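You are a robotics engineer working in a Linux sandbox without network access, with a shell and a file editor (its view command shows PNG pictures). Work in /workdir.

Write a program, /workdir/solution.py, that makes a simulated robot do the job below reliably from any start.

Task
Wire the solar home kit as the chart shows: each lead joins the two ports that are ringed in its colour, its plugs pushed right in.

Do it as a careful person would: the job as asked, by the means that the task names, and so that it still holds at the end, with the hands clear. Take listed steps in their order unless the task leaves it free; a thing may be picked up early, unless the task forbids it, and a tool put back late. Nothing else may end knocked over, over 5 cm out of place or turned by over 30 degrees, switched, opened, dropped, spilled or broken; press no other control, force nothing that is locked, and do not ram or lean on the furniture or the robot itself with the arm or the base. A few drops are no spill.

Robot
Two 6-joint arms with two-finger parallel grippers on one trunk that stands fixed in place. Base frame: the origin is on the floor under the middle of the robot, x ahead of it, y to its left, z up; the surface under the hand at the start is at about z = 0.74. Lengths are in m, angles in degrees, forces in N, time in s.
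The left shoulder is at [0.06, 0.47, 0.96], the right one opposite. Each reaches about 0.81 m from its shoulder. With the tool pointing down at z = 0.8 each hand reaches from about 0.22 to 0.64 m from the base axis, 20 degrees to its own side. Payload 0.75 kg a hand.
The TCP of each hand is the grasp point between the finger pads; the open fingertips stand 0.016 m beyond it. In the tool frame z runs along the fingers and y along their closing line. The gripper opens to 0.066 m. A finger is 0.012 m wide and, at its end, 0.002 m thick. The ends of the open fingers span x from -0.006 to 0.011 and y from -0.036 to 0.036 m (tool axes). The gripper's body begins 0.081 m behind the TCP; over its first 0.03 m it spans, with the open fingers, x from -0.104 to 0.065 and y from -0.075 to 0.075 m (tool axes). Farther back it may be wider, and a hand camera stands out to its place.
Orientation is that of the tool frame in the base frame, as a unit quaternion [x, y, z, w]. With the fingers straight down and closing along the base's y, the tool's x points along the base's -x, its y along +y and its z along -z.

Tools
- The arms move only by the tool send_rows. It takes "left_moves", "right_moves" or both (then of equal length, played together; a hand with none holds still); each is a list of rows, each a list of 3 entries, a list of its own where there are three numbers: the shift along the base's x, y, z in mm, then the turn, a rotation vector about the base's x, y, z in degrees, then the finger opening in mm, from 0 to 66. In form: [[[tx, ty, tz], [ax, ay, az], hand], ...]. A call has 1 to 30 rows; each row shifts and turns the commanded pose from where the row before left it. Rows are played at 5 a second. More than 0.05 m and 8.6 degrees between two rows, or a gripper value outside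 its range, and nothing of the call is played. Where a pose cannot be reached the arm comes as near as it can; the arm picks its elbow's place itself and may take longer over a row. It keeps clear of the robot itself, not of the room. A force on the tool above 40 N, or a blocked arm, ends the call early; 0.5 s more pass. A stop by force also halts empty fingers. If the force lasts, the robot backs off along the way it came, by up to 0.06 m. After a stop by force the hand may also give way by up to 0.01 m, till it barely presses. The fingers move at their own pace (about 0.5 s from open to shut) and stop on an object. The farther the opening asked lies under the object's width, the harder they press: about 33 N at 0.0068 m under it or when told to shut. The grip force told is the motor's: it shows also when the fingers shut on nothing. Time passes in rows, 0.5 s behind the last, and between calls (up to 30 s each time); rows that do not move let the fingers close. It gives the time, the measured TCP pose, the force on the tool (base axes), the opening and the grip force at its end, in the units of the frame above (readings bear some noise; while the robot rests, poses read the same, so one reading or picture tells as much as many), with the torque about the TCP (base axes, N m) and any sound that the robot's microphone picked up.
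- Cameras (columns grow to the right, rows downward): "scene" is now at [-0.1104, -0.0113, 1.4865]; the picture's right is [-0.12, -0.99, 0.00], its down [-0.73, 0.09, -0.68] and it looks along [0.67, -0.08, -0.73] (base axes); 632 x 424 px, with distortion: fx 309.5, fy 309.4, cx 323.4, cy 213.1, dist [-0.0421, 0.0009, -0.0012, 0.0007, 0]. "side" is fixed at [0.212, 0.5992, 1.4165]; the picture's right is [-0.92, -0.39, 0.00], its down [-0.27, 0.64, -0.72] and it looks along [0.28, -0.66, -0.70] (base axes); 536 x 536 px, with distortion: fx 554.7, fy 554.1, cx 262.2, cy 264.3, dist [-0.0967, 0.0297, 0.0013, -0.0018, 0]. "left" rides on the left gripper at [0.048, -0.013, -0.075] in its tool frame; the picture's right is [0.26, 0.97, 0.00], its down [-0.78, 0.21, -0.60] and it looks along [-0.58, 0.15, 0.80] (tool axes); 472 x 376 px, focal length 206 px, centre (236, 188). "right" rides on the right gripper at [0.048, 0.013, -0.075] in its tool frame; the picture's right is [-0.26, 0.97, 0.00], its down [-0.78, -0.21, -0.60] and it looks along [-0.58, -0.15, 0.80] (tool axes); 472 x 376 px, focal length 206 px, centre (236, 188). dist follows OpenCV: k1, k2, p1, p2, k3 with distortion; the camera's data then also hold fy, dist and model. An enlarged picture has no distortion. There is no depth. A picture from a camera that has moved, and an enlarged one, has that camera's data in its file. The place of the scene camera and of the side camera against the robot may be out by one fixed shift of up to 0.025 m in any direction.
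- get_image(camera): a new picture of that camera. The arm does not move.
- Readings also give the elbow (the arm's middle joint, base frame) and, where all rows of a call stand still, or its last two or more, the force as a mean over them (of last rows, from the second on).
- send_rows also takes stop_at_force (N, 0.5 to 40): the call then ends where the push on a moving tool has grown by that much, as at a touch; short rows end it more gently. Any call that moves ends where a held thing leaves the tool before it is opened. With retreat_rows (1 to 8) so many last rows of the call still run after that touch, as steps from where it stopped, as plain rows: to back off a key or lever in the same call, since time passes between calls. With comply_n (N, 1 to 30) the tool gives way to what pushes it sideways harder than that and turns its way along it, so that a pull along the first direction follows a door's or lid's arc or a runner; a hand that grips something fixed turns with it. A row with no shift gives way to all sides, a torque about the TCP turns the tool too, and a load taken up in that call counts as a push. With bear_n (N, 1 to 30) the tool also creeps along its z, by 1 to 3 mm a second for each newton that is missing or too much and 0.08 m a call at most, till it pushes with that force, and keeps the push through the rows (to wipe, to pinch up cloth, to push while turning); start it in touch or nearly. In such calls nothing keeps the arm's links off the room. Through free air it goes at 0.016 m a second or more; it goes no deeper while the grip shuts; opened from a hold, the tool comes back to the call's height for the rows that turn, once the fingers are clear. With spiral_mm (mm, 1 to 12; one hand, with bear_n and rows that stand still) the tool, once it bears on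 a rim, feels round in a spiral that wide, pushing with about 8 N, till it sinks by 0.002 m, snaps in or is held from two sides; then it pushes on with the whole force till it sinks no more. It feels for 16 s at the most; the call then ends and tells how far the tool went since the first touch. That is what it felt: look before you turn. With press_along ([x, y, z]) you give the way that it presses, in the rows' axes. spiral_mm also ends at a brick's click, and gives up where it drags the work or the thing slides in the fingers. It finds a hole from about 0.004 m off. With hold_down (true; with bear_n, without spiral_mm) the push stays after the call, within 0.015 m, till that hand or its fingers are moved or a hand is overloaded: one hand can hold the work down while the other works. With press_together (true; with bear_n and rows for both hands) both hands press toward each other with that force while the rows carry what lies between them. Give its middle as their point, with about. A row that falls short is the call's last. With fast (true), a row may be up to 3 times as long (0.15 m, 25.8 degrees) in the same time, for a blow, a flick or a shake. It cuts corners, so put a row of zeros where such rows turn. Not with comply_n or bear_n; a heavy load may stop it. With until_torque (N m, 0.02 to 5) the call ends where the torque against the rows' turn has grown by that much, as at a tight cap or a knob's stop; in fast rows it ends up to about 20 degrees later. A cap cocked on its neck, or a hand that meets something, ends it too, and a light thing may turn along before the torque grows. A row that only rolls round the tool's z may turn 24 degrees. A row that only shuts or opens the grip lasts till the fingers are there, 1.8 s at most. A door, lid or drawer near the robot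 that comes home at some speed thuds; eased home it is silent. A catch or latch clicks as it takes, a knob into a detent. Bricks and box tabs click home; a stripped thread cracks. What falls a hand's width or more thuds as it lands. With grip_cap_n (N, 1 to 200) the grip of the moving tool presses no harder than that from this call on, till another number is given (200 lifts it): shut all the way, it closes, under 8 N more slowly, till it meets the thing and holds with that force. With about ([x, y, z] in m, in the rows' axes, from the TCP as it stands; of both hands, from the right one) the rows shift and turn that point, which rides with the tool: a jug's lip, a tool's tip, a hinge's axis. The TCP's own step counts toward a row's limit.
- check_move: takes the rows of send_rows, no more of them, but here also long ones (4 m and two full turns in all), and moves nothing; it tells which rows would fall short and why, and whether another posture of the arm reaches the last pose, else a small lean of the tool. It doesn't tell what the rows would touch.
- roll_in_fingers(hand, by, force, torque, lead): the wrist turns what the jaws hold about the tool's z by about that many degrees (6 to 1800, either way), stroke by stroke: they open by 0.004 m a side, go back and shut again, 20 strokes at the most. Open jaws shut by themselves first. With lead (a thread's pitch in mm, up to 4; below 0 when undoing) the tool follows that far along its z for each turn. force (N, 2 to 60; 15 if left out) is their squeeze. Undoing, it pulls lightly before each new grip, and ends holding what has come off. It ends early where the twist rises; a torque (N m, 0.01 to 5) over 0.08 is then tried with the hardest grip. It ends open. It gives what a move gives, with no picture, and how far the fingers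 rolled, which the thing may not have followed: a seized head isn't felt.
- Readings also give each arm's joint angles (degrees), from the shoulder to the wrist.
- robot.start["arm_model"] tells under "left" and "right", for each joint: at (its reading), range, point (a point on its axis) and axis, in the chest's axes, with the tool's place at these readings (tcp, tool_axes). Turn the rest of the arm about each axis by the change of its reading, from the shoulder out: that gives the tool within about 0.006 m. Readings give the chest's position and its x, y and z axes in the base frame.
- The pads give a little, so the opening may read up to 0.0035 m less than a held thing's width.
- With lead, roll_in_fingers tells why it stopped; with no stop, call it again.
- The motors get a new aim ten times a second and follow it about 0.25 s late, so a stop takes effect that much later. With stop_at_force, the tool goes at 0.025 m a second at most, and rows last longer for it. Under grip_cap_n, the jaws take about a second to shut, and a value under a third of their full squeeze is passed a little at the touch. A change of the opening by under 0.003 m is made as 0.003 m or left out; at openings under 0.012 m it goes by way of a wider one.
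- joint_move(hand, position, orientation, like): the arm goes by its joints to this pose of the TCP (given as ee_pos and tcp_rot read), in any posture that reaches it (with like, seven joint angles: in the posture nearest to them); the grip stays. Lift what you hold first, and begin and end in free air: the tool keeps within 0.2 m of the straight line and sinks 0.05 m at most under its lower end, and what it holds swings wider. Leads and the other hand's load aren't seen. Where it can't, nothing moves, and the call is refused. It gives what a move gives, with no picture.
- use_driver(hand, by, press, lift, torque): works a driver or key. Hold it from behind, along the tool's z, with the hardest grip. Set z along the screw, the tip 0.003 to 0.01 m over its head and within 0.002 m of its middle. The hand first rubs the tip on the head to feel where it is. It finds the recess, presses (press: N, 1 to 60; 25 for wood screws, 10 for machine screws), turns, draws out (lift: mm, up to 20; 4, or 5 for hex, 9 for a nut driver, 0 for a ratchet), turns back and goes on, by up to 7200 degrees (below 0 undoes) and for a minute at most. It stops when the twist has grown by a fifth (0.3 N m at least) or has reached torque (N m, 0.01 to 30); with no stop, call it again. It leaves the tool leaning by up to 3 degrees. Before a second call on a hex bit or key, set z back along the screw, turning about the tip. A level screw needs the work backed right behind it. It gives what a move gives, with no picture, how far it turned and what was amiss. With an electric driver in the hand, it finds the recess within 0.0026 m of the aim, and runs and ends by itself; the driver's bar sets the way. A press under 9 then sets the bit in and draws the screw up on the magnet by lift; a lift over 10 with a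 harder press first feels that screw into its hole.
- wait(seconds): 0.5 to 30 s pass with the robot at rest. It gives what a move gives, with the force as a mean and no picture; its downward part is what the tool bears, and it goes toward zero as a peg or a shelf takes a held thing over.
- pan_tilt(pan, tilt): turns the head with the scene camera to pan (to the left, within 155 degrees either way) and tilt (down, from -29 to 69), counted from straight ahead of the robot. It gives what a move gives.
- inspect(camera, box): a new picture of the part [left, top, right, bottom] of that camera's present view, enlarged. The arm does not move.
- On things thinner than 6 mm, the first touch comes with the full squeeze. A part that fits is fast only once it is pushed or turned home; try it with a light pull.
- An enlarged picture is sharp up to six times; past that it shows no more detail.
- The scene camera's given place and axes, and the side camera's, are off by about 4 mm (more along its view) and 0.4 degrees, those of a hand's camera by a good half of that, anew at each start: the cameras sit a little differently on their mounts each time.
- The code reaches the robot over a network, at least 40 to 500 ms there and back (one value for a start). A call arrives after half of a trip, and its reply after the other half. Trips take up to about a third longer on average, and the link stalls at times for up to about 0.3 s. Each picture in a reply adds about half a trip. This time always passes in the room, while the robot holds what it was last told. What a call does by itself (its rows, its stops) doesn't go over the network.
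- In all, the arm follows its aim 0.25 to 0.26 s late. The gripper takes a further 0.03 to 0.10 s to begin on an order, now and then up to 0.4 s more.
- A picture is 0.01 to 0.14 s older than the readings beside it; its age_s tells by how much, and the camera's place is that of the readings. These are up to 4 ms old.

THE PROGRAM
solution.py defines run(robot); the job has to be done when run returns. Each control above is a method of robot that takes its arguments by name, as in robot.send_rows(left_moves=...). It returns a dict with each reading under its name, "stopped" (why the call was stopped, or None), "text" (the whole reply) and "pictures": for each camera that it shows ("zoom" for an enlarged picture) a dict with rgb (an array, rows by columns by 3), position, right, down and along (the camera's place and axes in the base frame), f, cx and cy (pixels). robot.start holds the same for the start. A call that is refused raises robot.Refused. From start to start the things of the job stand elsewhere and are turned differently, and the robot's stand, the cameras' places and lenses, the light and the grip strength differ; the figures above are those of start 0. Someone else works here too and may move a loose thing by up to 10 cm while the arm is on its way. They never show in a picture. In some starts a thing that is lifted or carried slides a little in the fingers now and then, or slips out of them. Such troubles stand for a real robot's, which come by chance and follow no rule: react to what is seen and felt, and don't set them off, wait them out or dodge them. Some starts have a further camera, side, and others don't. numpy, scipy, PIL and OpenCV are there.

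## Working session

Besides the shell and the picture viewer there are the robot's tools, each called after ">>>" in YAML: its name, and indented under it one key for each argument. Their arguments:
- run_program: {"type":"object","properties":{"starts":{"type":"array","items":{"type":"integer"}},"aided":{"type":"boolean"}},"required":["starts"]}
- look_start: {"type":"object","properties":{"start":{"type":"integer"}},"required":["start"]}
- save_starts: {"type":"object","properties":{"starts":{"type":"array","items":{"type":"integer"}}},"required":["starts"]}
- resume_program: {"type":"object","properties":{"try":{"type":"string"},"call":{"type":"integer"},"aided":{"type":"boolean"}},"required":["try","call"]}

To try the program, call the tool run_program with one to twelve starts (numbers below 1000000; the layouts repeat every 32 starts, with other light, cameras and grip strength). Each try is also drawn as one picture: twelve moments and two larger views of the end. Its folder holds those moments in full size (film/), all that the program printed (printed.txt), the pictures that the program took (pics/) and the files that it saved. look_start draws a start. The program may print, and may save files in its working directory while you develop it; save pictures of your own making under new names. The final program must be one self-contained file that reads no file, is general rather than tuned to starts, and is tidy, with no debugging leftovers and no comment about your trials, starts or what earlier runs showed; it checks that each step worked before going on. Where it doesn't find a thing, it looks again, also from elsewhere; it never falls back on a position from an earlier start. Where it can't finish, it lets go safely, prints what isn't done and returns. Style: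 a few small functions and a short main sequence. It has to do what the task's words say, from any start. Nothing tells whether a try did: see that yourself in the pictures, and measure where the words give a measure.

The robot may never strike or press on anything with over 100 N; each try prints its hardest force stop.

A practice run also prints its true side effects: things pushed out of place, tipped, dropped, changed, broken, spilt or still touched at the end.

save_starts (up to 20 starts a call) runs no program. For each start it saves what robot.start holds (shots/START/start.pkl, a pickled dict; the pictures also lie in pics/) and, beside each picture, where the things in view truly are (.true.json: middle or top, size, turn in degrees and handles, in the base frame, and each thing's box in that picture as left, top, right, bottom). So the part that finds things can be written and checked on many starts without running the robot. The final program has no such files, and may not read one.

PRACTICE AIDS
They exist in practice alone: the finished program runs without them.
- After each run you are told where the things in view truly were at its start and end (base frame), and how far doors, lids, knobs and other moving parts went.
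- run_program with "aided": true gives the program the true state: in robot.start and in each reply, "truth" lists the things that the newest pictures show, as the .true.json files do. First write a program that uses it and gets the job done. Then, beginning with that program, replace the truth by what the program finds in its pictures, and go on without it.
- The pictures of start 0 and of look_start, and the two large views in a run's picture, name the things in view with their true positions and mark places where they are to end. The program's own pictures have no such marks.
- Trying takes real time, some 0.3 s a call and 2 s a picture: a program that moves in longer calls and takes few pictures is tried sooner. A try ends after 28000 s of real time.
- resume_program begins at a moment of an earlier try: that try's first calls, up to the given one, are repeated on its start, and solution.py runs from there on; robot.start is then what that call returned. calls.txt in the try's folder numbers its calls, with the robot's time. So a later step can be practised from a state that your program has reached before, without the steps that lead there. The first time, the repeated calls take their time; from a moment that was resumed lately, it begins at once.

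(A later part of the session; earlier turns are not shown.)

```bash
cd /workdir && ls && wc -l v11/solution_final.py && for s in 784 785 788; do echo "== $s"; grep -B14 STOP runs/053_start$s/dev.txt | cut -c1-220; done
```

```text
__pycache__
arm.py
arm_v1.py
build.sh
cal1.py
cal2.py
cc
core.py
core_v1.py
core_v2.py
crop.py
dbg.py
dev.py
devlib.py
dims.py
exp.py
expbase.py
fallback_v2.py
final.sh
heldset.py
id2.pkl
jb.py
job.py
job_norun.py
job_v1.py
kin.py
layouts.pkl
lint.py
mont.py
mosaics.pkl
picks2.pkl
pics
push.pkl
push2.pkl
runs
sc.py
sc2.py
shots
solution.py
st.py
start0
summ.py
t0.py
t1.py
t10.py
t11.py
t12.py
t13.py
t14.py
t15.py
t16.py
t17.py
t18.py
t19.py
t2.py
t20.py
t21.py
t22.py
t23.py
t24.py
t25.py
t26.py
t27.py
t28.py
t29.py
t3.py
t30.py
t31.py
t32.py
t33.py
t34.py
t35.py
t36.py
t37.py
t38.py
t39.py
t4.py
t40.py
t41.py
t42.py
t43.py
t44.py
t45.py
t46.py
t47.py
t48.py
t49.py
t5.py
t50.py
t51.py
t52.py
t53.py
t54.py
t55.py
t56.py
t57.py
t58.py
t59.py
t6.py
t60.py
t61.py
t7.py
t8.py
t9.py
v
v10
v11
v1_dev.py
v2
v3
v4
v5
v6
v7
v8
v9
vis.py
1267 v11/solution_final.py
== 784
loose r:307,163,112,c0.0 r:315,-172,-88,c0.0
189_scene
JOB red left 20 16 port 154 0 c5.2
    lag l [-0.1 -1.  -0.8 -0.   0.4  0.3]
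    lag l [ 0.1 -0.9 -0.6  0.1  0.2  0.4]
190_plug rev=0.81 seen=1.00 at=[ 3.4  2.  -0.1 -5.4 -0.8  0.5] z=745.89
    lag l [ 0.1 -1.3 -0.1  0.  -0.1  0.1]
191_plug rev=0.80 seen=1.00 at=[-0.6 -0.4 -0.  -3.   0.   0.2] z=745.85
    lag l [ 0.  -1.2  0.1  0.2 -0.4 -0.3]
192_plug rev=0.81 seen=1.00 at=[ 0.1  0.6  0.  -3.8 -0.4 -0.1] z=745.85
    lag l [ 0.1 -1.2  0.1  0.2 -0.4 -0. ]
  down [-0.1 -0.9  0.1  0.1 -0.   0.2] [3.2, -0.6, 6.9]
    relaxed [1.1, -0.2, 3.2] [ 0.  -1.1 -0.1  0.1 -0.1 -0.2] None
  felt 0.0145 6.1 [5.6, -4.5, 0.7] 0.0
STOP stopped in row 2 (left hand): the force on the tool passed its limit at 40 N (the readings are from after the stop); the commanded pose is now the measured one
== 785
  push 3 [ 2.9  0.8 -0.2 -0.7  0.5 -0.2] [-6.0, -2.0, 0.4] False
    slant 0.0
  push 6 [ 4.3  0.1 -0.4 -0.4  0.6 -0.8] [-6.7, 4.0, 3.7] False
    slant 0.0
  push 9 [ 4.4 -0.2 -0.9 -0.6  0.4 -0.1] [-8.5, 6.5, 4.0] False
    slant 0.0
  push 12 [ 5.1  0.1 -1.  -0.3  0.1 -0.1] [-11.4, 9.1, 4.1] False
    slant 0.0
  push 15 [ 5.5 -0.3 -1.4 -0.3 -0.1  0.3] [-12.7, 10.9, 3.6] False
    slant 0.0
  push 18 [ 6.4 -0.2 -0.6 -0.3 -0.2  0.3] [-15.6, 10.2, 2.1] False
    slant 0.0
  push 21 [ 6.5  0.2 -0.5 -0.1 -0.2  0.2] [-15.4, 15.4, 1.8] False
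    slant 0.0
STOP stopped in row 2 (right hand): the arm was blocked; the commanded pose is now the measured one
--
080_plug rev=0.82 seen=1.00 at=[-0.9 -1.1  1.1 -1.7  0.9 -0.3] z=746.69
    lag l [-0.2 -0.2 -1.1  1.  -0.2 -0.4]
081_plug rev=0.82 seen=1.00 at=[ 0.7  0.8 -0.7 -1.2  0.9  0.3] z=746.02
    lag l [-0.2 -0.4 -0.5  0.5 -0.6 -0. ]
  down [ 1.6 -0.2 -1.1 -0.2  0.3  0.2] [-0.3, -0.8, 1.6]
    nudge want [ 0.6  1.8 -0.5] cmd [1.1 1.2 1.1] miss [ 0.5  0.  -0.7] dq [-0.2  0.   0.1 -0.  -0.   0. ] [-0.2  0.1  0.1 -0.1 -0.1  0. ]
  down [ 0.  -0.5  0.8 -0.3  0.2  0.1] [0.9, -1.7, 0.8]
  felt 0.0125 6.6 [0.0, 0.5, 1.3] 0.8
  shut 0.012 29.8
    lag l [ 0.1 -0.3 -1.1  0.9 -0.2 -0.1]
    lag l [-0.2 -0.9  0.2  0.9 -1.   0.1]
082_held seen=0.82 at=[ 1.   0.2 -0.3 -0.   1.6  0.5]
    lag l [-0.6  0.6  0.2  0.5 -1.6 -0.5]
    lag l [-0.7  0.4 -0.5  1.  -1.3 -0.6]
STOP stopped in row 1 (left hand): the force on the tool passed its limit at 40 N (the readings are from after the stop); the commanded pose is now the measured one
== 788
  push 9 [ 6.2 -0.6  0.1 -0.1  0.4 -0.1] [-11.8, -0.9, 5.3] False
    slant 0.0
  push 12 [ 6.6 -0.5  0.3 -0.1  0.3 -0. ] [-19.7, -2.4, 6.7] False
    slant 0.0
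  push 15 [ 7.4 -0.2  0.6 -0.   0.   0. ] [-20.5, -1.2, 7.0] False
    slant 0.0
  push 18 [ 7.4 -0.2  0.6 -0.1  0.   0.1] [-29.0, -3.9, 7.2] False
    slant 0.0
  push 21 [ 7.4 -0.2  0.6 -0.1  0.   0.2] [-33.3, -4.2, 6.8] False
    slant 0.0
  push 24 [ 7.6 -0.4  0.7 -0.1 -0.  -0. ] [-33.6, -1.1, 8.7] False
    slant 0.03
  push 27 [ 8.  -0.8  0.8 -0.1 -0.1 -0.1] [-36.0, -0.5, 8.2] False
    slant 0.12
STOP stopped in row 2 (right hand): the force on the tool passed its limit at 40 N (the readings are from after the stop); the commanded pose is now the measured one
```

```bash
cd /workdir && sed -n 1,420p v11/solution_final.py
```

```text
from collections import namedtuple
from itertools import islice, product

import cv2
import numpy as np
from numpy.linalg import inv, norm
from scipy.ndimage import map_coordinates
from scipy.optimize import least_squares
from scipy.spatial.transform import Rotation

MM = 0.001
COLOURS = ("yellow", "red", "blue", "green", "white")
TABLE = 0.74
PORT_Z = TABLE + 32 * MM
LYING_Z = TABLE + 6 * MM
PITCH = 33 * MM
RING = (10 * MM, 13.1 * MM)
BODY, PIN, HEIGHT, CORNER, CORD = np.array([28, 10, 12, 3, 4]) * MM
RELIEF = (4.2 * MM, 2.7 * MM)
TONGUE = np.array([21, 5.5, 2.25]) * MM
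ROUND = np.linspace(0, 2 * np.pi, 40, endpoint=False) + 0.05
CELLS = np.moveaxis(np.mgrid[150:700, -600:600, 0:1], 0, -1)[:, :, 0] * MM
# Lines across the way of the cord behind a plug, in the plug's frame.
TAIL = MM * np.array([[(-back, share * (back - 24), 0) for share in np.linspace(-0.7, 0.7, 15)]
                      for back in range(28, 48, 2)])
WIDTH = {colour: (16 if colour == "white" else 13) * MM for colour in COLOURS}


# ---------------------------------------------------------------- geometry

def frame(pos=(0, 0, 0), yaw=0, pitch=0, roll=0):
    pose = np.eye(4)
    pose[:3, :3] = Rotation.from_euler("ZYX", [yaw, pitch, roll], degrees=True).as_matrix()
    pose[:3, 3] = pos
    return pose


NOSE = frame((BODY / 2 + PIN, 0, 0))


def screw(motion):
    pose = np.eye(4)
    pose[:3, :3] = cv2.Rodrigues(np.array(motion[3:], float))[0]
    pose[:3, 3] = motion[:3]
    return pose


def unscrew(pose):
    return np.r_[pose[:3, 3], Rotation.from_matrix(pose[:3, :3]).as_rotvec()]


def gap(pose, goal):
    """Shift and turn (base axes) that lead from pose to goal."""
    return np.r_[goal[:3, 3] - pose[:3, 3], Rotation.from_matrix(goal[:3, :3] @ pose[:3, :3].T).as_rotvec()]


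def apply(pose, points):
    return points @ pose[:3, :3].T + pose[:3, 3]


def unit(vectors):
    return vectors / norm(vectors, axis=-1, keepdims=True)


def heading(pose):
    return np.degrees(np.arctan2(pose[1, 0], pose[0, 0]))


def level(pose):
    return frame(pose[:3, 3], heading(pose))


def distance(pose, other):
    return norm(pose[:3, 3] - other[:3, 3])


def raised(pose, height):
    return frame((0, 0, height)) @ pose


# ---------------------------------------------------------------- outlines
# An outline is a list of (colour, points, normals) in the thing's own frame, as seen from an eye.

def edge(eye, start, end, outward, count):
    points = np.linspace(start, end, count)
    normals = unit(np.cross(np.subtract(end, start), points - eye))
    return points, normals * np.sign(normals @ outward)[:, None]


def joined(colour, edges):
    return colour, np.concatenate([e[0] for e in edges]), np.concatenate([e[1] for e in edges])


def plug_outline(colour, on_side=False):
    """The rounded body, less what its strain relief hides, and the strain relief."""
    core = np.array([BODY, HEIGHT, WIDTH[colour]] if on_side else [BODY, WIDTH[colour], HEIGHT]) / 2 - CORNER

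    def outline(eye):
        edges = []
        for i, j, k in ((0, 1, 2), (1, 2, 0), (2, 0, 1)):
            for a, b in ((1, 1), (1, -1), (-1, 1), (-1, -1)):
                if (eye[j] * a > core[j]) != (eye[k] * b > core[k]):
                    side = np.eye(3)[j] * a + np.eye(3)[k] * b
                    half = np.eye(3)[i] * core[i]
                    points, normals = edge(eye, side * core - half, side * core + half, side, 24 if i == 0 else 12)
                    edges.append((points + CORNER * normals, normals))
        first = unit(np.cross([1, 0, 0], eye))
        normals = np.c_[np.cos(ROUND), np.sin(ROUND)] @ [first, np.cross(unit(eye), first)]
        rays = unit(np.sign(normals) * core - eye)
        normals = unit(normals - rays * (rays * normals).sum(1, keepdims=True))
        edges.append((np.sign(normals) * core + CORNER * normals, normals))
        _, points, normals = joined(colour, edges)
        hidden = (normals[:, 0] < -0.4) & (abs(points @ first) < RELIEF[0] + 0.5 * MM)
        edges = [(points[~hidden], normals[~hidden])]
        for side in (first, -first):
            start, end = [[-BODY / 2 - back * MM, 0, 0] + side * np.interp(back, (0, 10), RELIEF) for back in (5, 9)]
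            edges.append(edge(eye, start, end, side, 6))
        if colour == "white" and eye[0] < 0 and not on_side:
            edges.append(edge(eye, TONGUE * [1, -1, 1], TONGUE, [1, 0, 0], 12))
        return [joined(colour, edges)]
    return outline


def cord_outline(colour):
    def outline(eye):
        side, half = unit(np.cross([1, 0, 0], eye)) * CORD / 2, np.array([10 * MM, 0, 0])
        return [joined(colour, [edge(eye, s * side - half, s * side + half, s * side, 20) for s in (-1, 1)])]
    return outline


def ring_outline(places):
    """Rings in the plane x = 0; places maps each colour to its y."""
    radial = np.c_[0 * ROUND, np.cos(ROUND), np.sin(ROUND)]

    def outline(eye):
        parts = []
        for colour, y in places.items():
            edges = []
            for radius, sign in zip(RING, (-1, 1)):
                points = radial * radius + [0, y, 0]
                normals = unit(np.cross(np.cross([1, 0, 0], radial), points - eye))
                edges.append((points, normals * sign * np.sign((normals * radial).sum(1))[:, None]))
            parts.append(joined("flat " + colour, edges))
        return parts
    return outline


def finger_outline(opening):
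    def outline(eye):
        edges = []
        for s in (-1, 1):
            rear, front = np.array([[4.85 * MM, s * opening / 2, 0], [-4.85 * MM, s * opening / 2, 0]])
            outer = rear + [0, s * 1.8 * MM, 0]
            edges += [edge(eye, rear, front, [0, -s, 0], 20),
                      edge(eye, outer, outer + np.array([1.9, s * 4.7, -10]) * MM, [1, 0, 0], 20),
                      edge(eye, front, front + np.array([-2, 0, -10]) * MM, [0, -s, 0], 20)]
        return [joined("black", edges)]
    return outline


BOX_PLACES = {colour: (2 - k) * PITCH for k, colour in enumerate(COLOURS)}


# ---------------------------------------------------------------- pictures

def camera_pose(picture):
    pose = frame(picture["position"])
    pose[:3, :3] = Rotation.from_matrix(np.c_[picture["right"], picture["down"], picture["along"]]).as_matrix()
    return pose


def likeness(rgb, paint):
    """A map that steps up by about one from the background to that paint. Shade counts only for "flat" paints."""
    colour, flat = paint.split()[-1], paint.startswith("flat")
    r, g, b = cv2.GaussianBlur(rgb.astype(np.float32), (0, 0), 0.8).transpose(2, 0, 1)
    top = np.maximum(np.maximum(r, g), b)
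    if colour == "white":
        least = np.minimum(np.minimum(r, g), b)
        warmth = np.log((r + 20) / (b + 20)) + np.clip((least - 190) / 150, 0, 0.2)
        return least / 120 if flat else 0.9 * np.log(least + 20) + 3 * np.minimum(warmth - np.median(warmth), 0.1)
    if colour == "black":
        return -np.log(top + 20)
    excess = {"red": lambda: (r - g - 2 * np.maximum(0, g - b)) / 0.55,
              "blue": lambda: (b - (np.maximum(r, g) + r) / 2) / 0.45,
              "green": lambda: (g - np.maximum(r, b)) / 0.4,
              "yellow": lambda: (np.minimum(r, g) - b - 3 * np.maximum(0, 0.78 * r - g)) / 0.55}[colour]()
    return np.maximum(excess / (120 if flat else top + 40), 0)


class View:
    """An undistorted picture with the pose of its camera."""

    def __init__(self, picture, pose):
        self.rgb, self.f, self.pose = picture["rgb"], picture["f"], pose
        self.centre = np.array([picture["cx"], picture["cy"]]) - 0.5
        self.maps = {}

    def project(self, points):
        seen = apply(inv(self.pose), points)
        return seen[..., :2] / seen[..., 2:] * self.f + self.centre

    def sample(self, colour, points):
        if colour not in self.maps:
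            self.maps[colour] = likeness(self.rgb, colour)
        pixels = self.project(points)
        return map_coordinates(self.maps[colour], [pixels[..., 1], pixels[..., 0]], order=1, cval=np.nan)

    def eye(self, pose):
        return apply(inv(pose), self.pose[:3, 3])

    def contrast(self, colour, points, offsets):
        return np.nan_to_num(self.sample(colour, points - offsets) - self.sample(colour, points + offsets))

    def search(self, outline, poses, shifts, blur=1.5 * MM):
        """Of all poses with all shifts (base axes), the one whose outline shows best, and its score."""
        best = (-np.inf, None)
        for pose in poses:
            steps = [self.contrast(colour, apply(pose, points[::2]) + shifts[:, None],
                                   normals[::2] @ pose[:3, :3].T * blur)
                     for colour, points, normals in outline(self.eye(pose))]
            scores = np.clip(np.concatenate(steps, 1) / 0.4, -1, 1).mean(1)
            if scores.max() > best[0]:
                best = (scores.max(), frame(shifts[scores.argmax()]) @ pose)
        return best[1], best[0]

    def across(self, pose, reach, step):
        """A grid of shifts at right angles to the line of sight."""
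        ray = unit(pose[:3, 3] - self.pose[:3, 3])
        first = unit(np.cross(ray, self.pose[:3, 0]))
        return grid(reach, step)[:, :2] @ np.array([first, np.cross(ray, first)])

    def edges(self, part, pose, reach, pixel):
        """How far the picture's edges lie from the outline's points along their normals; NaN where none is."""
        colour, points, normals = part
        steps = np.arange(-reach - pixel, reach + 1.01 * pixel, pixel / 2)
        normals = (normals @ pose[:3, :3].T)[:, None]
        drop = self.contrast(colour, apply(pose, points)[:, None] + normals * steps[:, None],
                             normals * max(1.2 * pixel, 0.25 * MM))
        before, middle, after = drop[:, :-2], drop[:, 1:-1], drop[:, 2:]
        peaks = (middle >= before) & (middle > after) & (middle > 0.1)
        merit = peaks * np.sqrt(abs(middle)) * (1 - 0.5 * (steps[1:-1] / steps[-1]) ** 2)
        at = np.arange(len(points)), merit.argmax(1)
        fine = pixel / 4 * (after - before)[at] / np.maximum((2 * middle - before - after)[at], 1e-6)
        return np.where(peaks[at], steps[1:-1][at[1]] + fine, np.nan)

    def fit(self, outline, pose, sigma, reaches=(2, 1.5, 1, 0.7, 0.5), prior=None):
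        """Draws the outline onto the picture's edges. Gives the pose and the share of the outline that is seen.

        sigma tells how far the pose may lie from the prior: three shifts in mm, three turns in degrees, own axes.
        """
        prior, swell = pose if prior is None else prior, 0
        pixel = norm(self.eye(pose)) / self.f
        firmness = np.diag(np.r_[np.multiply(sigma[:3], MM), np.radians(sigma[3:]), pixel / 4] ** -2)
        for reach in np.multiply(reaches, MM):
            parts = [(colour, points + swell * normals, normals) for colour, points, normals in outline(self.eye(pose))]
            offsets = np.concatenate([self.edges(part, pose, reach, pixel) for part in parts])
            found = np.isfinite(offsets)
            slopes = np.concatenate([np.c_[n, np.cross(p, n), np.ones(len(p))] for _, p, n in parts])[found]
            pull, motion = firmness @ np.r_[unscrew(inv(pose) @ prior), -swell], np.zeros(7)
            for width in np.array([1, 0.7, 0.5, 0.35, 0.25]) * reach + pixel / 4:
                misses = offsets[found] - slopes @ motion
                weighted = slopes.T / ((1 + (misses / width) ** 2) * (0.3 * MM + pixel / 2)) ** 2
                motion = np.linalg.solve(weighted @ slopes + firmness, weighted @ offsets[found] + pull)
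            pose, swell = pose @ screw(motion[:6]), swell + motion[6]
        return pose, np.sum(abs(misses) < 0.25 * MM + pixel / 2) / len(offsets)


def grid(reach, step):
    ticks = np.arange(-round(reach / step), round(reach / step) + 1) * step
    return np.array([(x, y, 0) for x in ticks for y in ticks])


def stitch(tiles):
    """One picture from enlarged pictures of the same camera."""
    f = tiles[0]["f"]
    corners = np.array([(np.array([[0, 0], t["rgb"].shape[1::-1]]) - [t["cx"], t["cy"]]) * f / t["f"] for t in tiles])
    low, high = corners[:, 0].min(0), corners[:, 1].max(0)
    size = tuple((high - low).astype(int))
    rgb = np.zeros((size[1], size[0], 3), np.uint8)
    for tile, corner in zip(tiles, corners):
        scale = f / tile["f"]
        warp = np.c_[np.eye(2) * scale, corner[0] - low + (scale - 1) / 2]
        cv2.warpAffine(tile["rgb"], warp, size, rgb, borderMode=cv2.BORDER_TRANSPARENT)
    return dict(tiles[0], rgb=rgb, cx=-low[0], cy=-low[1])


def plan_view(view, colour, z):
    """The colour's map on a level plane, one cell to a millimetre, and the cells' places."""
    places = CELLS + [0, 0, z]
    values = view.sample(colour, places).astype(np.float32)
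    return np.nan_to_num(values - np.nanmedian(values)), places


def read_plan(values, points):
    return map_coordinates(values, np.moveaxis((points - CELLS[0, 0])[..., :2] / MM, -1, 0), order=0)


def standing_out(values):
    """How far the values rise over those round them."""
    levels = np.clip(100 + 100 * values, 0, 255).astype(np.uint8)
    return cv2.subtract(levels, cv2.medianBlur(levels, 51)).astype(np.float32) / 100


def find_cord(view, colour, allowed):
    """The cells of the plan where that colour shows, less specks."""
    values, places = plan_view(view, colour, LYING_Z)
    cells = (standing_out(values) > 0.33) & allowed(places)
    _, pieces, sizes, _ = cv2.connectedComponentsWithStats(np.uint8(cells), connectivity=4)
    return cells & (sizes[pieces, cv2.CC_STAT_AREA] > 130)


def summits(values, places, floor, count):
    tops = (values == cv2.dilate(values, np.ones((21, 21)))) & (values > floor)
    return places[tops][np.argsort(-values[tops])[:count]]


def disc(size):
    return cv2.getStructuringElement(cv2.MORPH_ELLIPSE, (size, size))


def find_rings(view, colour):
    values, places = plan_view(view, "flat " + colour, PORT_Z)
    hollows = cv2.GaussianBlur(cv2.morphologyEx(values, cv2.MORPH_BLACKHAT, disc(23)), (0, 0), 4)
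    outline, rings = ring_outline({colour: 0}), []
    for place in summits(hollows, places, 0.15, 25):
        pose, score = view.search(outline, [frame(place, yaw) for yaw in range(-60, 61, 15)], grid(4 * MM, MM))
        if score > 0.35:
            pose, seen = view.fit(outline, pose, (5, 5, 0.01, 0.01, 0.01, 15))
            if seen > 0.65 and all(distance(pose, other) > 0.02 for _, other in rings):
                rings.append((seen + score, pose))
    return [pose for _, pose in sorted(rings, key=lambda ring: -ring[0])[:2]]


def find_plugs(view, colour, allowed):
    """Poses in which plugs of that colour may lie on the table, each with its merit."""
    values, places = plan_view(view, colour, LYING_Z)
    values = standing_out(values)
    blobs = cv2.morphologyEx(values, cv2.MORPH_OPEN, disc(7))
    outline, plugs = plug_outline(colour), []
    for place in summits(cv2.GaussianBlur(blobs, (0, 0), 5) * allowed(places), places, 0.12, 12):
        found, score = view.search(outline, [frame(place, yaw) for yaw in range(0, 360, 10)], grid(6 * MM, 1.5 * MM))
        for turn in (0, 180) if score > 0.4 else ():
            pose, seen = view.fit(outline, found @ frame(yaw=turn), (5, 5, 0.01, 3, 3, 10))
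            paint = np.median(read_plan(values, apply(pose, grid(4 * MM, MM) * [2.5, 1, 1])))
            if seen > 0.4 and paint > 0.35:
                cord = np.minimum(read_plan(values, apply(pose, TAIL)).max(1) / paint, 1).mean()
                plugs.append((seen + score + cord, pose))
    return plugs


def find_inserted(view, colour, port):
    """The pose of the plug that sticks in that port, or None."""
    homes = [port @ frame((-BODY / 2, 0, 0), roll=roll) for roll in range(-30, 31, 15)]
    pose, score = view.search(plug_outline(colour), homes, np.arange(-10, 2)[:, None] * MM * port[:3, 0])
    return view.fit(plug_outline(colour), pose, (5, 1, 0.01, 10, 1, 2))[0] if score > 0.45 else None


# ---------------------------------------------------------------- arms

JOINTS = [0, 1, 3, 4, 5, 6]
LOWEST = np.array([-168, -98, 22, -168, 14, -168])
HIGHEST = np.array([168, 66, 170, 168, 118, 168])
PLAY = np.array([0.11, 0.85, 0.3, 0.12, 0.12, 0.1])
STIFFNESS = np.array([70, 260, 350, 58, 122, 16])
MOST_LAG = 4.5
# An aim that lies more than 0.08 m from the tool is given up by the robot.
STRETCH = 0.074
BENT = np.array([50, 30, 70, 0, 80, 0])
TIP = frame((1 * MM, 0, 16 * MM))
CUBE = np.array(list(product(range(-12, 13), repeat=3)))


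class Trouble(Exception):
    """A step has not worked."""


def pointing(tilt):
    """The fingers' orientation when they point down and, by tilt, along x."""
    return frame(pitch=180 - tilt)


class Hand:
    """One arm. Its poses are those of the point between the fingertips, in the scene camera's world."""

    def __init__(self, robot, side):
        model, chest = robot.start["arm_model"][side], np.array(robot.start["chest position"])
        self.robot, self.side, self.reply = robot, side, robot.start
        self.outward = 1 if side == "left" else -1
        self.zero = np.array(model["at"])[JOINTS]
        self.pivots, self.axes = np.array(model["point"])[JOINTS] + chest, unit(np.array(model["axis"])[JOINTS])
        self.home = frame(model["tcp"] + chest)
        self.home[:3, :3] = Rotation.from_matrix(np.transpose(model["tool_axes"])).as_matrix()
        self.errors, self.lag, self.drift = np.zeros(9), np.zeros(6), np.zeros(6)
        self.aim, self.opening = self.joints, 66
        self.lens = robot.start["pictures"][side]
        self.mount = inv(self.tip(self.joints)) @ camera_pose(self.lens)

    def read(self, name):
        return self.reply[f"{self.side}_{name}"]

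    @property
    def joints(self):
        return np.array(self.read("joint angles"))[JOINTS]

    @property
    def pose(self):
        return self.tip(self.joints)

    def chain(self, joints):
        """The tool's pose by the arm's model, with the pivots and axes of the joints."""
        pose, pivots, axes = np.eye(4), [], []
        for pivot, axis, angle in zip(self.pivots, self.axes, np.radians(joints - self.zero)):
            pivots.append(apply(pose, pivot))
            axes.append(pose[:3, :3] @ axis)
            turn = screw(np.r_[0, 0, 0, axis * angle])
            turn[:3, 3] = pivot - apply(turn, pivot)
            pose = pose @ turn
        return pose @ self.home, np.array(pivots), np.array(axes)

    def tip(self, joints):
```

```bash
cd /workdir && sed -n 420,850p v11/solution_final.py
```

```text
    def tip(self, joints):
        pose = self.chain(joints + self.errors[:6])[0] @ TIP
        pose[:3, 3] += self.errors[6:] * MM
        return pose

    def solve(self, goal, joints=BENT):
        """The joint angles that reach the goal within their limits, or None."""
        tool = frame(-self.errors[6:] * MM) @ goal @ inv(TIP)
        joints = joints + self.errors[:6]
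        for _ in range(40):
            pose, pivots, axes = self.chain(joints)
            miss = gap(pose, tool)
            if abs(miss).max() < 1e-5:
                joints = joints - self.errors[:6]
                if joints[4] < 0:
                    joints = joints * [1, 1, 1, 1, -1, 1] + [0, 0, 0, 180, -2 * self.errors[4], 180]
                joints = (joints + 180) % 360 - 180
                return joints if ((LOWEST < joints) & (joints < HIGHEST)).all() else None
            slopes = np.c_[np.cross(axes, pose[:3, 3] - pivots), axes]
            step = np.degrees(np.linalg.solve(slopes @ slopes.T + 1e-6 * np.eye(6), slopes @ miss))
            joints = joints + step * min(1, 30 / abs(step).max())
        return None

    def reaches(self, goal):
        return self.solve(goal) is not None

    def nearest(self, goal):
        """The joint angles that reach the goal or, at the joints' limits, miss it by 5 mm or 15 degrees at most."""
        if self.reaches(goal):
            return self.solve(goal)
        allowed = np.repeat([5 * MM, np.radians(15)], 3)
        fit = least_squares(lambda joints: gap(self.tip(joints), goal) / allowed,
                            np.clip(self.joints, LOWEST + 1, HIGHEST - 1), bounds=(LOWEST, HIGHEST))
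        if norm(fit.fun) > 1:
            raise Trouble(f"the {self.side} hand does not reach its goal")
        return fit.x

    def route(self, goal, stride):
        """Joint angles along a straight line to the goal, the turn being shared out evenly over the joints."""
        start, end = self.joints, self.nearest(goal)
        line = self.pose[:3, 3], goal[:3, 3]
        count = int(max(norm(line[1] - line[0]) / stride, norm(end - start) / 8)) + 1
        for share in np.arange(1, count + 1) / count:
            even = start + share * (end - start)
            pose = self.tip(even)
            pose[:3, 3] = line[0] + share * (line[1] - line[0])
            straight = self.solve(pose, even)
            yield straight if straight is not None and abs(straight - even).max() < 40 else even

    def send(self, aims, **options):
        rows = []
        for aim in aims:
            step = gap(self.chain(self.aim)[0], self.chain(aim)[0])
            parts = int(max(norm(step[:3]) / 0.045, np.degrees(norm(step[3:])) / 8)) + 1
            rows += [[list(step[:3] / MM / parts), list(np.degrees(step[3:]) / parts), self.opening]] * parts
            self.aim = aim
        for first in range(0, len(rows), 30):
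            self.reply = self.robot.send_rows(**{f"{self.side}_moves": rows[first:first + 30]}, **options)
            if self.reply["stopped"]:
                self.aim = self.joints
                return False
        return True

    def move(self, goal, stride=0.03):
        """Goes to the goal, leading each joint by its lag and by its friction in the way that it turns."""
        aims, before = [], self.joints
        for joints in self.route(goal, stride):
            self.drift = np.where(abs(joints - before) > 0.04, np.sign(joints - before), self.drift)
            aims.append(joints + self.lag + self.drift * PLAY)
            before = joints
        self.follow(aims + aims[-1:])
        self.lag = self.aim - self.joints - self.drift * PLAY

    def follow(self, aims, **options):
        """Sends the aims and makes sure that the arm has gone with them."""
        if not self.send(aims, **options) or abs(self.aim - self.joints).max() > MOST_LAG:
            reason = self.reply["stopped"] or f"something holds the {self.side} hand back"
            self.relax(self.lag)
            raise Trouble(reason)

    def slopes(self, point):
        """The shift and turn at that point for one degree of each joint."""
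        _, pivots, axes = self.chain(self.joints + self.errors[:6])
        return np.radians(np.c_[np.cross(axes, point - self.errors[6:] * MM - pivots), axes])

    def nudge(self, point, shift):
        """Shifts that point a little, allowing for friction. The aim keeps its turn: small turns come out coarse."""
        before, slopes, best = self.joints, self.slopes(point), shift
        for size in (1.5 * MM, 0.15 * MM):
            orders = best + size * CUBE
            pulls = self.aim + orders @ inv(slopes)[:3] - self.lag - before
            turns = pulls - np.clip(pulls, -PLAY, PLAY)
            k = np.argmin(norm(turns @ slopes[:, :3] - shift, axis=1) + 0.04 * norm(orders - shift, axis=1))
            best = orders[k]
        self.follow([self.aim + best @ inv(slopes)[:3]] * 2)
        self.drift = np.sign(np.where(abs(self.joints - before) > 0.15, self.joints - before, turns[k]))
        self.lag = np.where(self.drift, self.aim - self.joints - self.drift * PLAY, self.lag)

    def press(self, aim, point, force):
        """Leads the soft joints so far beyond the aim that the hand pushes with that force at that point.

        Where that would be too far, the force is slanted toward the way in which the arm is stiff.
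        """
        give = np.degrees(np.degrees(self.slopes(point)[:, :3])) / STIFFNESS[:, None]
        for slant in sorted(np.arange(-0.6, 0.61, 0.03), key=abs):
            led = aim + give @ (force + np.cross([0, 0, slant], force))
            if distance(self.chain(led)[0], self.chain(self.joints)[0]) < STRETCH:
                return self.send([led] * 2)
        return False

    def relax(self, lag):
        """Stops pressing by going back to a lag of the free arm. The aim is given outright, not as a step."""
        aim, self.lag, self.drift = self.joints + lag, lag, np.zeros(6)
        tool = self.chain(aim)[0]
        try:
            self.reply = self.robot.joint_move(hand=self.side, position=list(tool[:3, 3]), like=self.read("joint angles"),
                                               orientation=list(Rotation.from_matrix(tool[:3, :3]).as_quat()))
            self.aim = self.joints if self.reply["stopped"] else aim
        except self.robot.Refused:
            self.send([aim] * 2)

    def grip(self, opening, force=200):
        """Moves the fingers, with that force at most. Gives the opening that they come to."""
        self.opening = opening
        self.follow([self.aim] * 3, grip_cap_n=force)
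        return self.read("opening")

    def look(self, point, radius):
        """An enlarged view of all that lies within radius of the point."""
        camera = self.pose @ self.mount
        return View(enlarge(self.robot, self.side, self.lens, apply(inv(camera), point), radius), camera)


def enlarge(robot, camera, lens, point, radius):
    """An enlarged picture round a point that is given in the camera's own axes."""
    size = np.array(lens["rgb"].shape[1::-1])
    half = size / 2 * np.clip(2 * radius * lens["f"] / point[2] / size[1], 1 / 6, 1)
    middle = np.clip(point[:2] / point[2] * lens["f"] + [lens["cx"], lens["cy"]], half, size - half)
    box = [round(edge) for edge in np.r_[middle - half, middle + half]]
    return robot.inspect(camera=camera, box=box)["pictures"]["zoom"]


def find_fingers(hand):
    """Measures where the camera sits against the fingertips."""
    tip, outline = hand.pose, finger_outline(hand.read("opening"))
    view = hand.look(tip[:3, 3], 0.032)
    found = view.search(outline, [tip], view.across(tip, 9 * MM, 0.7 * MM), MM)[0]
    found, seen = view.fit(outline, found, (3, 3, 3, 0.3, 0.3, 0.3), prior=tip)
    return seen, inv(found) @ view.pose


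def sight_box(hand, box):
    """The pose of the hand's camera, as the power box's rings tell it, or None."""
    view, outline = hand.look(box[:3, 3], 0.11), ring_outline(BOX_PLACES)
    found = view.search(ring_outline({"blue": 0}), [box], view.across(box, 0.06, 2 * MM))[0]
    ray = unit(found[:3, 3] - view.pose[:3, 3])
    rolled = [found @ screw(np.r_[0, 0, 0, ray @ found[:3, :3] * roll]) for roll in np.radians(np.arange(-9, 10, 1.5))]
    found = view.search(outline, rolled, np.arange(-0.04, 0.04, 4 * MM)[:, None] * ray)[0]
    found, seen = view.fit(outline, found, (30, 30, 30, 10, 10, 10), (3, 3, 2, 2, 1.5, 1, 0.7))
    return box @ inv(found) @ view.pose if seen > 0.55 else None


def calibrate(hand, box):
    """Finds the camera's mount and the errors of the joints' readings from views of the power box."""
    sightings, mounts = [], []

    def misses(errors):
        hand.errors = errors
        gaps = np.array([gap(hand.tip(joints), camera @ inv(hand.mount)) for joints, camera in sightings])
        return np.r_[np.ravel(gaps * np.repeat([1 / MM, 170], 3)), errors * np.repeat([0.5, 0.1, 0.5], [6, 2, 1])]

    hand.opening = 44
    for yaw, tilt, lean in ((15, 35, 10), (40, 40, 0), (-30, 45, 10), (10, 20, 20), (-10, 55, 15), (0, 30, -15),
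                            (50, 20, 15), (25, 50, 25), (60, 45, -10)):
        bearing = frame((-0.02, 0, 0), -yaw * hand.outward, 0, lean * hand.outward)
        goal = box @ bearing @ pointing(tilt) @ frame((0, 0, -0.12))
        if len(sightings) < 5 and hand.reaches(goal):
            hand.move(goal)
            mounts += [find_fingers(hand)]
            hand.mount = max(mounts, key=lambda mount: mount[0])[1]
            camera = sight_box(hand, box)
            if camera is not None:
                sightings.append((hand.joints, camera))
                hand.errors = least_squares(misses, hand.errors, loss="soft_l1", f_scale=2).x
    if len(sightings) < 3:
        raise Trouble(f"the {hand.side} hand's camera does not see the power box")


# ---------------------------------------------------------------- the scene

# Blocks behind each device's port, in mm: front, back, half width, height.
BLOCKS = {"box": [(0, 60, 89, 61), (95, 300, 900, 400)],
          "yellow": [(0, 65, 54, 66), (25, 65, 54, 90)],
          "red": [(0, 50, 47, 64)],
          "blue": [(0, 50, 27, 58), (6, 42, 17, 97)],
          "green": [(0, 50, 27, 58), (6, 42, 17, 97)],
          "white": [(0, 50, 29, 58)]}
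PLUG_BLOCKS = [(-28, 0, 7, 37), (-55, -28, 2, 33)]
DECK_X, DECK_Z = 0.16, 0.9
# In the power box's frame: the bounds of the free table top, and places well within them.
TABLE_FRONT, TABLE_SIDES = -0.245, (-0.36, 0.52)
PLACES = np.array(list(product(range(-195, -100, 15), range(-300, 470, 15), [(LYING_Z - PORT_Z) / MM]))) * MM
ELBOW_ROOM = np.array(list(product(range(-24, 26), range(-14, 15), [0]))) * MM


def photograph(robot):
    """A sharp picture of the whole table top from the head."""
    lens = robot.get_image(camera="scene")["pictures"]["scene"]
    middle = apply(inv(camera_pose(lens)), np.array([0.4, 0, TABLE]))
    step = np.array(lens["rgb"].shape[1::-1]) / 1450 * middle[2]
    tiles = [enlarge(robot, "scene", lens, middle + np.r_[step * [i, j] * 0.96, 0], step[1] / 2)
             for i in (-1, 0, 1) for j in (-0.5, 0.5)]
    picture = stitch(tiles)
    return View(picture, camera_pose(picture))


def find_ports(view, colour):
    rings = find_rings(view, colour)
    if len(rings) < 2:
        raise Trouble(f"a {colour} port is not seen")
    return rings


class Kit:
    """The kit as the head camera sees it. A port goes by (colour, 1 for left or -1 for right); its x points inward."""

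    def __init__(self, robot, pan):
        self.robot, self.hands, self.history, self.failures, self.pulls = robot, [], [], [], 0
        robot.pan_tilt(pan=pan, tilt=52)
        view = photograph(robot)
        middle = min(product(find_ports(view, "blue"), find_ports(view, "red")), key=lambda pair: distance(*pair))[0]
        box, seen = view.fit(ring_outline(BOX_PLACES), middle, (30, 30, 30, 0.4, 0.4, 10), (3, 3, 2, 1.5, 1, 0.7, 0.5))
        if seen < 0.5:
            raise Trouble("the power box is not seen")
        view.pose = self.camera = raised(view.pose, PORT_Z - box[2, 3])
        self.box = frame(np.r_[box[:2, 3], PORT_Z], heading(box))
        self.ports, self.devices = {}, {"box": self.box}
        for colour in COLOURS:
            inner = self.box @ frame((0, BOX_PLACES[colour], 0))
            outer = self.devices[colour] = max(find_ports(view, colour), key=lambda ring: distance(ring, inner))
            self.ports[colour, 1], self.ports[colour, -1] = sorted((inner, outer), key=lambda port: -port[1, 3])
        self.inserted, self.loose, self.cords, self.others = {}, {}, {}, {}
        self.home_depth = dict.fromkeys(self.ports, np.inf)
        self.seated, self.pinned, self.clearance = set(), set(COLOURS), None

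    def survey(self):
        """Looks how plugs and cords lie. A plug is seated if it has snapped in and is as deep as it has been since."""
        view = photograph(self.robot)
        view.pose = self.camera
        found = {key: find_inserted(view, key[0], port) for key, port in self.ports.items()}
        self.inserted = {key: plug for key, plug in found.items() if plug is not None}
        depths = {key: BODY / 2 - distance(plug, self.ports[key]) for key, plug in self.inserted.items()}
        self.home_depth.update({key: max(depth, self.home_depth[key]) for key, depth in depths.items()})
        self.seated = {key for key, depth in depths.items() if depth > self.home_depth[key] - 1.1 * MM}
        self.trace_cords(view)
        self.loose = {colour: [] for colour in COLOURS}
        self.spot_plugs(view)

    def trace_cords(self, view):
        """Maps the cords. A loose lead that touches a plugged one is pinned, unless it has just been laid on top."""
        cords = self.cords = {colour: find_cord(view, colour, self.in_front) for colour in COLOURS}
        self.others = {colour: sum(cords.values()) > cords[colour] for colour in COLOURS}
        plugged = np.any([cords[colour] & bool(self.anchors(colour)) for colour in COLOURS], 0)
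        self.clearance = cv2.distanceTransform(np.uint8(~plugged), cv2.DIST_L2, 3) * MM
        laid = {colour for colour in self.history[-1:] if colour not in self.pinned or self.pulls > 1}
        self.pinned = {colour for colour in set(COLOURS) - laid
                       if not self.anchors(colour) and np.sum(self.clearance[cords[colour]] < 6 * MM) > 8}

    def spot_plugs(self, view):
        """Adds the likeliest loose plugs in the view, up to two plugs of a colour."""
        for colour, plugs in self.loose.items():
            known = [plug for key, plug in self.inserted.items() if key[0] == colour]
            found = find_plugs(view, colour, self.in_front) if len(known + plugs) < 2 else ()
            for _, plug in sorted(found, key=lambda pair: 0.3 * len(self.failed_at(pair[1])) - pair[0]):
                rays = [unit(other[:3, 3] - view.pose[:3, 3]) for other in known + plugs]
                if len(rays) < 2 and all(norm(np.cross(plug[:3, 3] - view.pose[:3, 3], ray)) > 0.015 for ray in rays):
                    plugs.append(plug)

    def record(self, job, worked):
        """Notes a job, and how often in a row its lead has been pulled."""
        self.pulls = self.pulls * (self.history[-1:] == [job.colour]) + (worked and job.key is None)
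        self.history.append(job.colour)
        if not worked:
            self.failures.append(job)

    def failed_at(self, plug):
        """The jobs that have failed on a plug that lay like this one."""
        return [job for job in self.failures if distance(job.plug @ NOSE, plug @ NOSE) < 0.015]

    def in_front(self, points):
        """Which points lie on the table, in front of the devices."""
        before = np.all([apply(inv(device), points)[..., 0] < -3 * MM for device in self.devices.values()], 0)
        x, y, _ = np.moveaxis(apply(inv(self.box), points), -1, 0)
        return (before | (x < -0.1)) & (x > TABLE_FRONT) & (TABLE_SIDES[0] < y) & (y < TABLE_SIDES[1])

    def room(self, points):
        """How far each point is from the devices, the seated plugs, the chart and the robot's deck."""
        distances = [norm(np.maximum(points[..., ::2] - [DECK_X, DECK_Z], 0), axis=-1)]
        things = [(self.devices[name], blocks) for name, blocks in BLOCKS.items()]
        for pose, blocks in things + [(self.ports[key], PLUG_BLOCKS) for key in self.seated]:
            x, y, _ = np.moveaxis(apply(inv(pose), points), -1, 0)
            for front, back, half, height in np.multiply(blocks, MM):
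                beyond = np.array([np.maximum(front - x, x - back), abs(y) - half, points[..., 2] - TABLE - height])
                distances.append(norm(np.maximum(beyond, 0), axis=0) + np.minimum(beyond.max(0), 0))
        return np.min(distances, 0)

    def clutter(self, colour, plug):
        """How much other leads are in the way at that plug; a cord across it counts about 4."""
        return 50 * read_plan(self.others[colour], apply(plug, ELBOW_ROOM)).mean()

    def anchors(self, colour):
        return [port for key, port in self.ports.items() if key[0] == colour and key in self.inserted]

    def undone(self, colours=COLOURS):
        return [key for key in self.ports if key[0] in colours and key not in self.seated]


def look_about(kit, hand):
    """Looks with the hand's camera for the plugs that the head camera has missed."""
    for y in (0.3, 0.08):
        spot = np.array([kit.box[0, 3] - 0.13, y * hand.outward, TABLE])
        hand.move(frame(spot + [-0.12, 0, 0.18]) @ pointing(0), 0.04)
        kit.spot_plugs(hand.look(spot, 0.14))


# ---------------------------------------------------------------- planning

# A job takes a plug to its port or, for a stage, to a spot on the table. Without a port it pulls the lead free.
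# The fingers are tilted along the plug and lean across it. For a tug they take the cord, so far behind the plug.
Job = namedtuple("Job", "cost colour plug hand tilt lean key staged end_lean spot behind",
                 defaults=(None, True, 0, None, 0))
# A plug is first drawn back: out of its port, or from under a cord that lies across its pin.
DRAWN = frame((-0.022, 0, 0.002))
# A straight lead, in the frame of one of its plugs.
TRAIL = np.linspace(0, -0.36, 25)[:, None] * [1, 0, 0]


def hand_points(opening):
    """Points on the fingers, the rail, the camera and the housing, in the fingertips' frame."""
    rows = [(5 + 0.33 * up, opening / 2 + min(2 + 0.47 * up, 25), up) for up in (0, 10, 20, 30, 45, 60, 80)]
    fingers = [(x * i, y * j, -up) for x, y, up in rows for i in (-1, 1) for j in (-1, 0, 1)]
    rail = product((-25, 25), np.linspace(-75, 75, 7), (-97, -127))
    camera = product((40, 65), (-25, 25), (-80, -105))
    housing = product((-104, -60, 30), (-25, 25), (-115, -165))
    return np.array([*fingers, *rail, *camera, *housing]) * MM


def grasp(tilt, lean=0):
    """The fingertips' pose in the frame of a plug."""
    return frame((2 * MM, 0, -1.5 * MM), roll=lean) @ pointing(tilt)


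def ajar(colour):
    """The opening that leaves a little room on either side of a plug, in mm."""
    return WIDTH[colour] / MM + 9


def strain(kit, hand, colour, poses):
    """How near these poses bring the arm to its limits and the hand to other things; infinite if too near."""
    room = kit.room(np.array([apply(pose, hand_points(ajar(colour))) for pose in poses])).min()
    if room < 2 * MM:
        return np.inf
    joints = [BENT]
    for pose in poses:
        joints.append(hand.solve(pose, joints[-1]))
        if joints[-1] is None:
            return np.inf
    slack = np.minimum(joints[1:] - LOWEST, HIGHEST - joints[1:]).min()
    return max(0, 10 - slack) / 3 + max(0, 10 - room / MM) / 4


def best_lean(most, cost):
    best = (np.inf, 0)
    for lean in sorted(range(-most, most + 1, 8), key=abs):
        if abs(lean) / 8 < best[0]:
            best = min(best, (abs(lean) / 8 + cost(lean), lean))
    return best


def ways_to_take(kit, colour, plug, back=DRAWN):
    def at_plug(lean):
        hold, drawn = level(plug) @ grasp(tilt, lean), level(plug) @ back @ grasp(tilt, lean)
        return strain(kit, hand, colour, [hold, hold @ frame((0, 0, -0.05)), drawn, raised(drawn, 0.05)])

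    for tilt, hand in product((20, 30, 40, 10, 0, -15, -30), kit.hands):
        cost, lean = best_lean(24, at_plug)
        cost += abs(tilt - 24) / 10 + kit.clutter(colour, plug)
        cost += sum(2 + 2 * (job.tilt == tilt) for job in kit.failed_at(plug))
        if cost < np.inf:
            yield Job(cost, colour, plug, hand, tilt, lean)


def pointing_away(start, place):
    """The level pose at that place that points away from start."""
    return frame(place, np.degrees(np.arctan2(*(place - start)[1::-1])))


def ways_to_tug(kit, colour, wanted):
    """Ways to take a lead by its cord, near to the plug that is wanted and far from one that is plugged in."""
    cord = CELLS[kit.cords[colour]] + [0, 0, LYING_Z]
    for point in cord[::50]:
        piece = cord[norm(cord - point, axis=1) < 0.015]
        middle = piece.mean(0)
        _, spreads, (along, _, _) = np.linalg.svd(piece - middle, full_matrices=False)
        behind = norm(wanted - middle)
        if spreads[1] < spreads[0] / 4 and 0.03 < behind < 0.17:
            pose = pointing_away(middle - along * (along @ (wanted - middle)), middle)
            cost = 50 * behind + 200 * sum(max(0, 0.12 - distance(pose, port)) for port in kit.anchors(colour))
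            for take in ways_to_take(kit, colour, pose, DRAWN @ DRAWN):
                yield take._replace(cost=take.cost + abs(take.lean) / 2 + cost, behind=min(behind, 0.12))


def twists(job, goal):
    """Whether the wrist goes the long way round to bring the plug there, which would twist the cord."""
    ends = [job.hand.solve(level(job.plug) @ grasp(job.tilt, job.lean)), job.hand.solve(goal @ grasp(job.tilt))]
    turns = [joints[0] - joints[3] * np.cos(np.radians(joints[4])) - joints[5] for joints in ends if joints is not None]
    return np.ptp(turns) > 190


def to_port(kit, job, key):
    """The job, ending at that port."""
    def at_port(lean):
        hold = port @ frame((-BODY / 2, 0, 0), roll=lean) @ grasp(job.tilt)
        poses = [hold, hold @ frame((0, 0, -0.04)), frame(port[:3, :3] @ [-0.05, 0, 0.03]) @ hold]
        return strain(kit, job.hand, job.colour, poses)

    port = kit.ports[key]
    cost, lean = best_lean(0 if job.colour == "white" else 24, at_port) if job.tilt > 0 else (np.inf, 0)
    cost += 10 * twists(job, port @ frame(roll=lean)) + max(0, 20 - job.tilt) / 10
    return job._replace(cost=job.cost + cost, key=key, staged=False, end_lean=lean)
```

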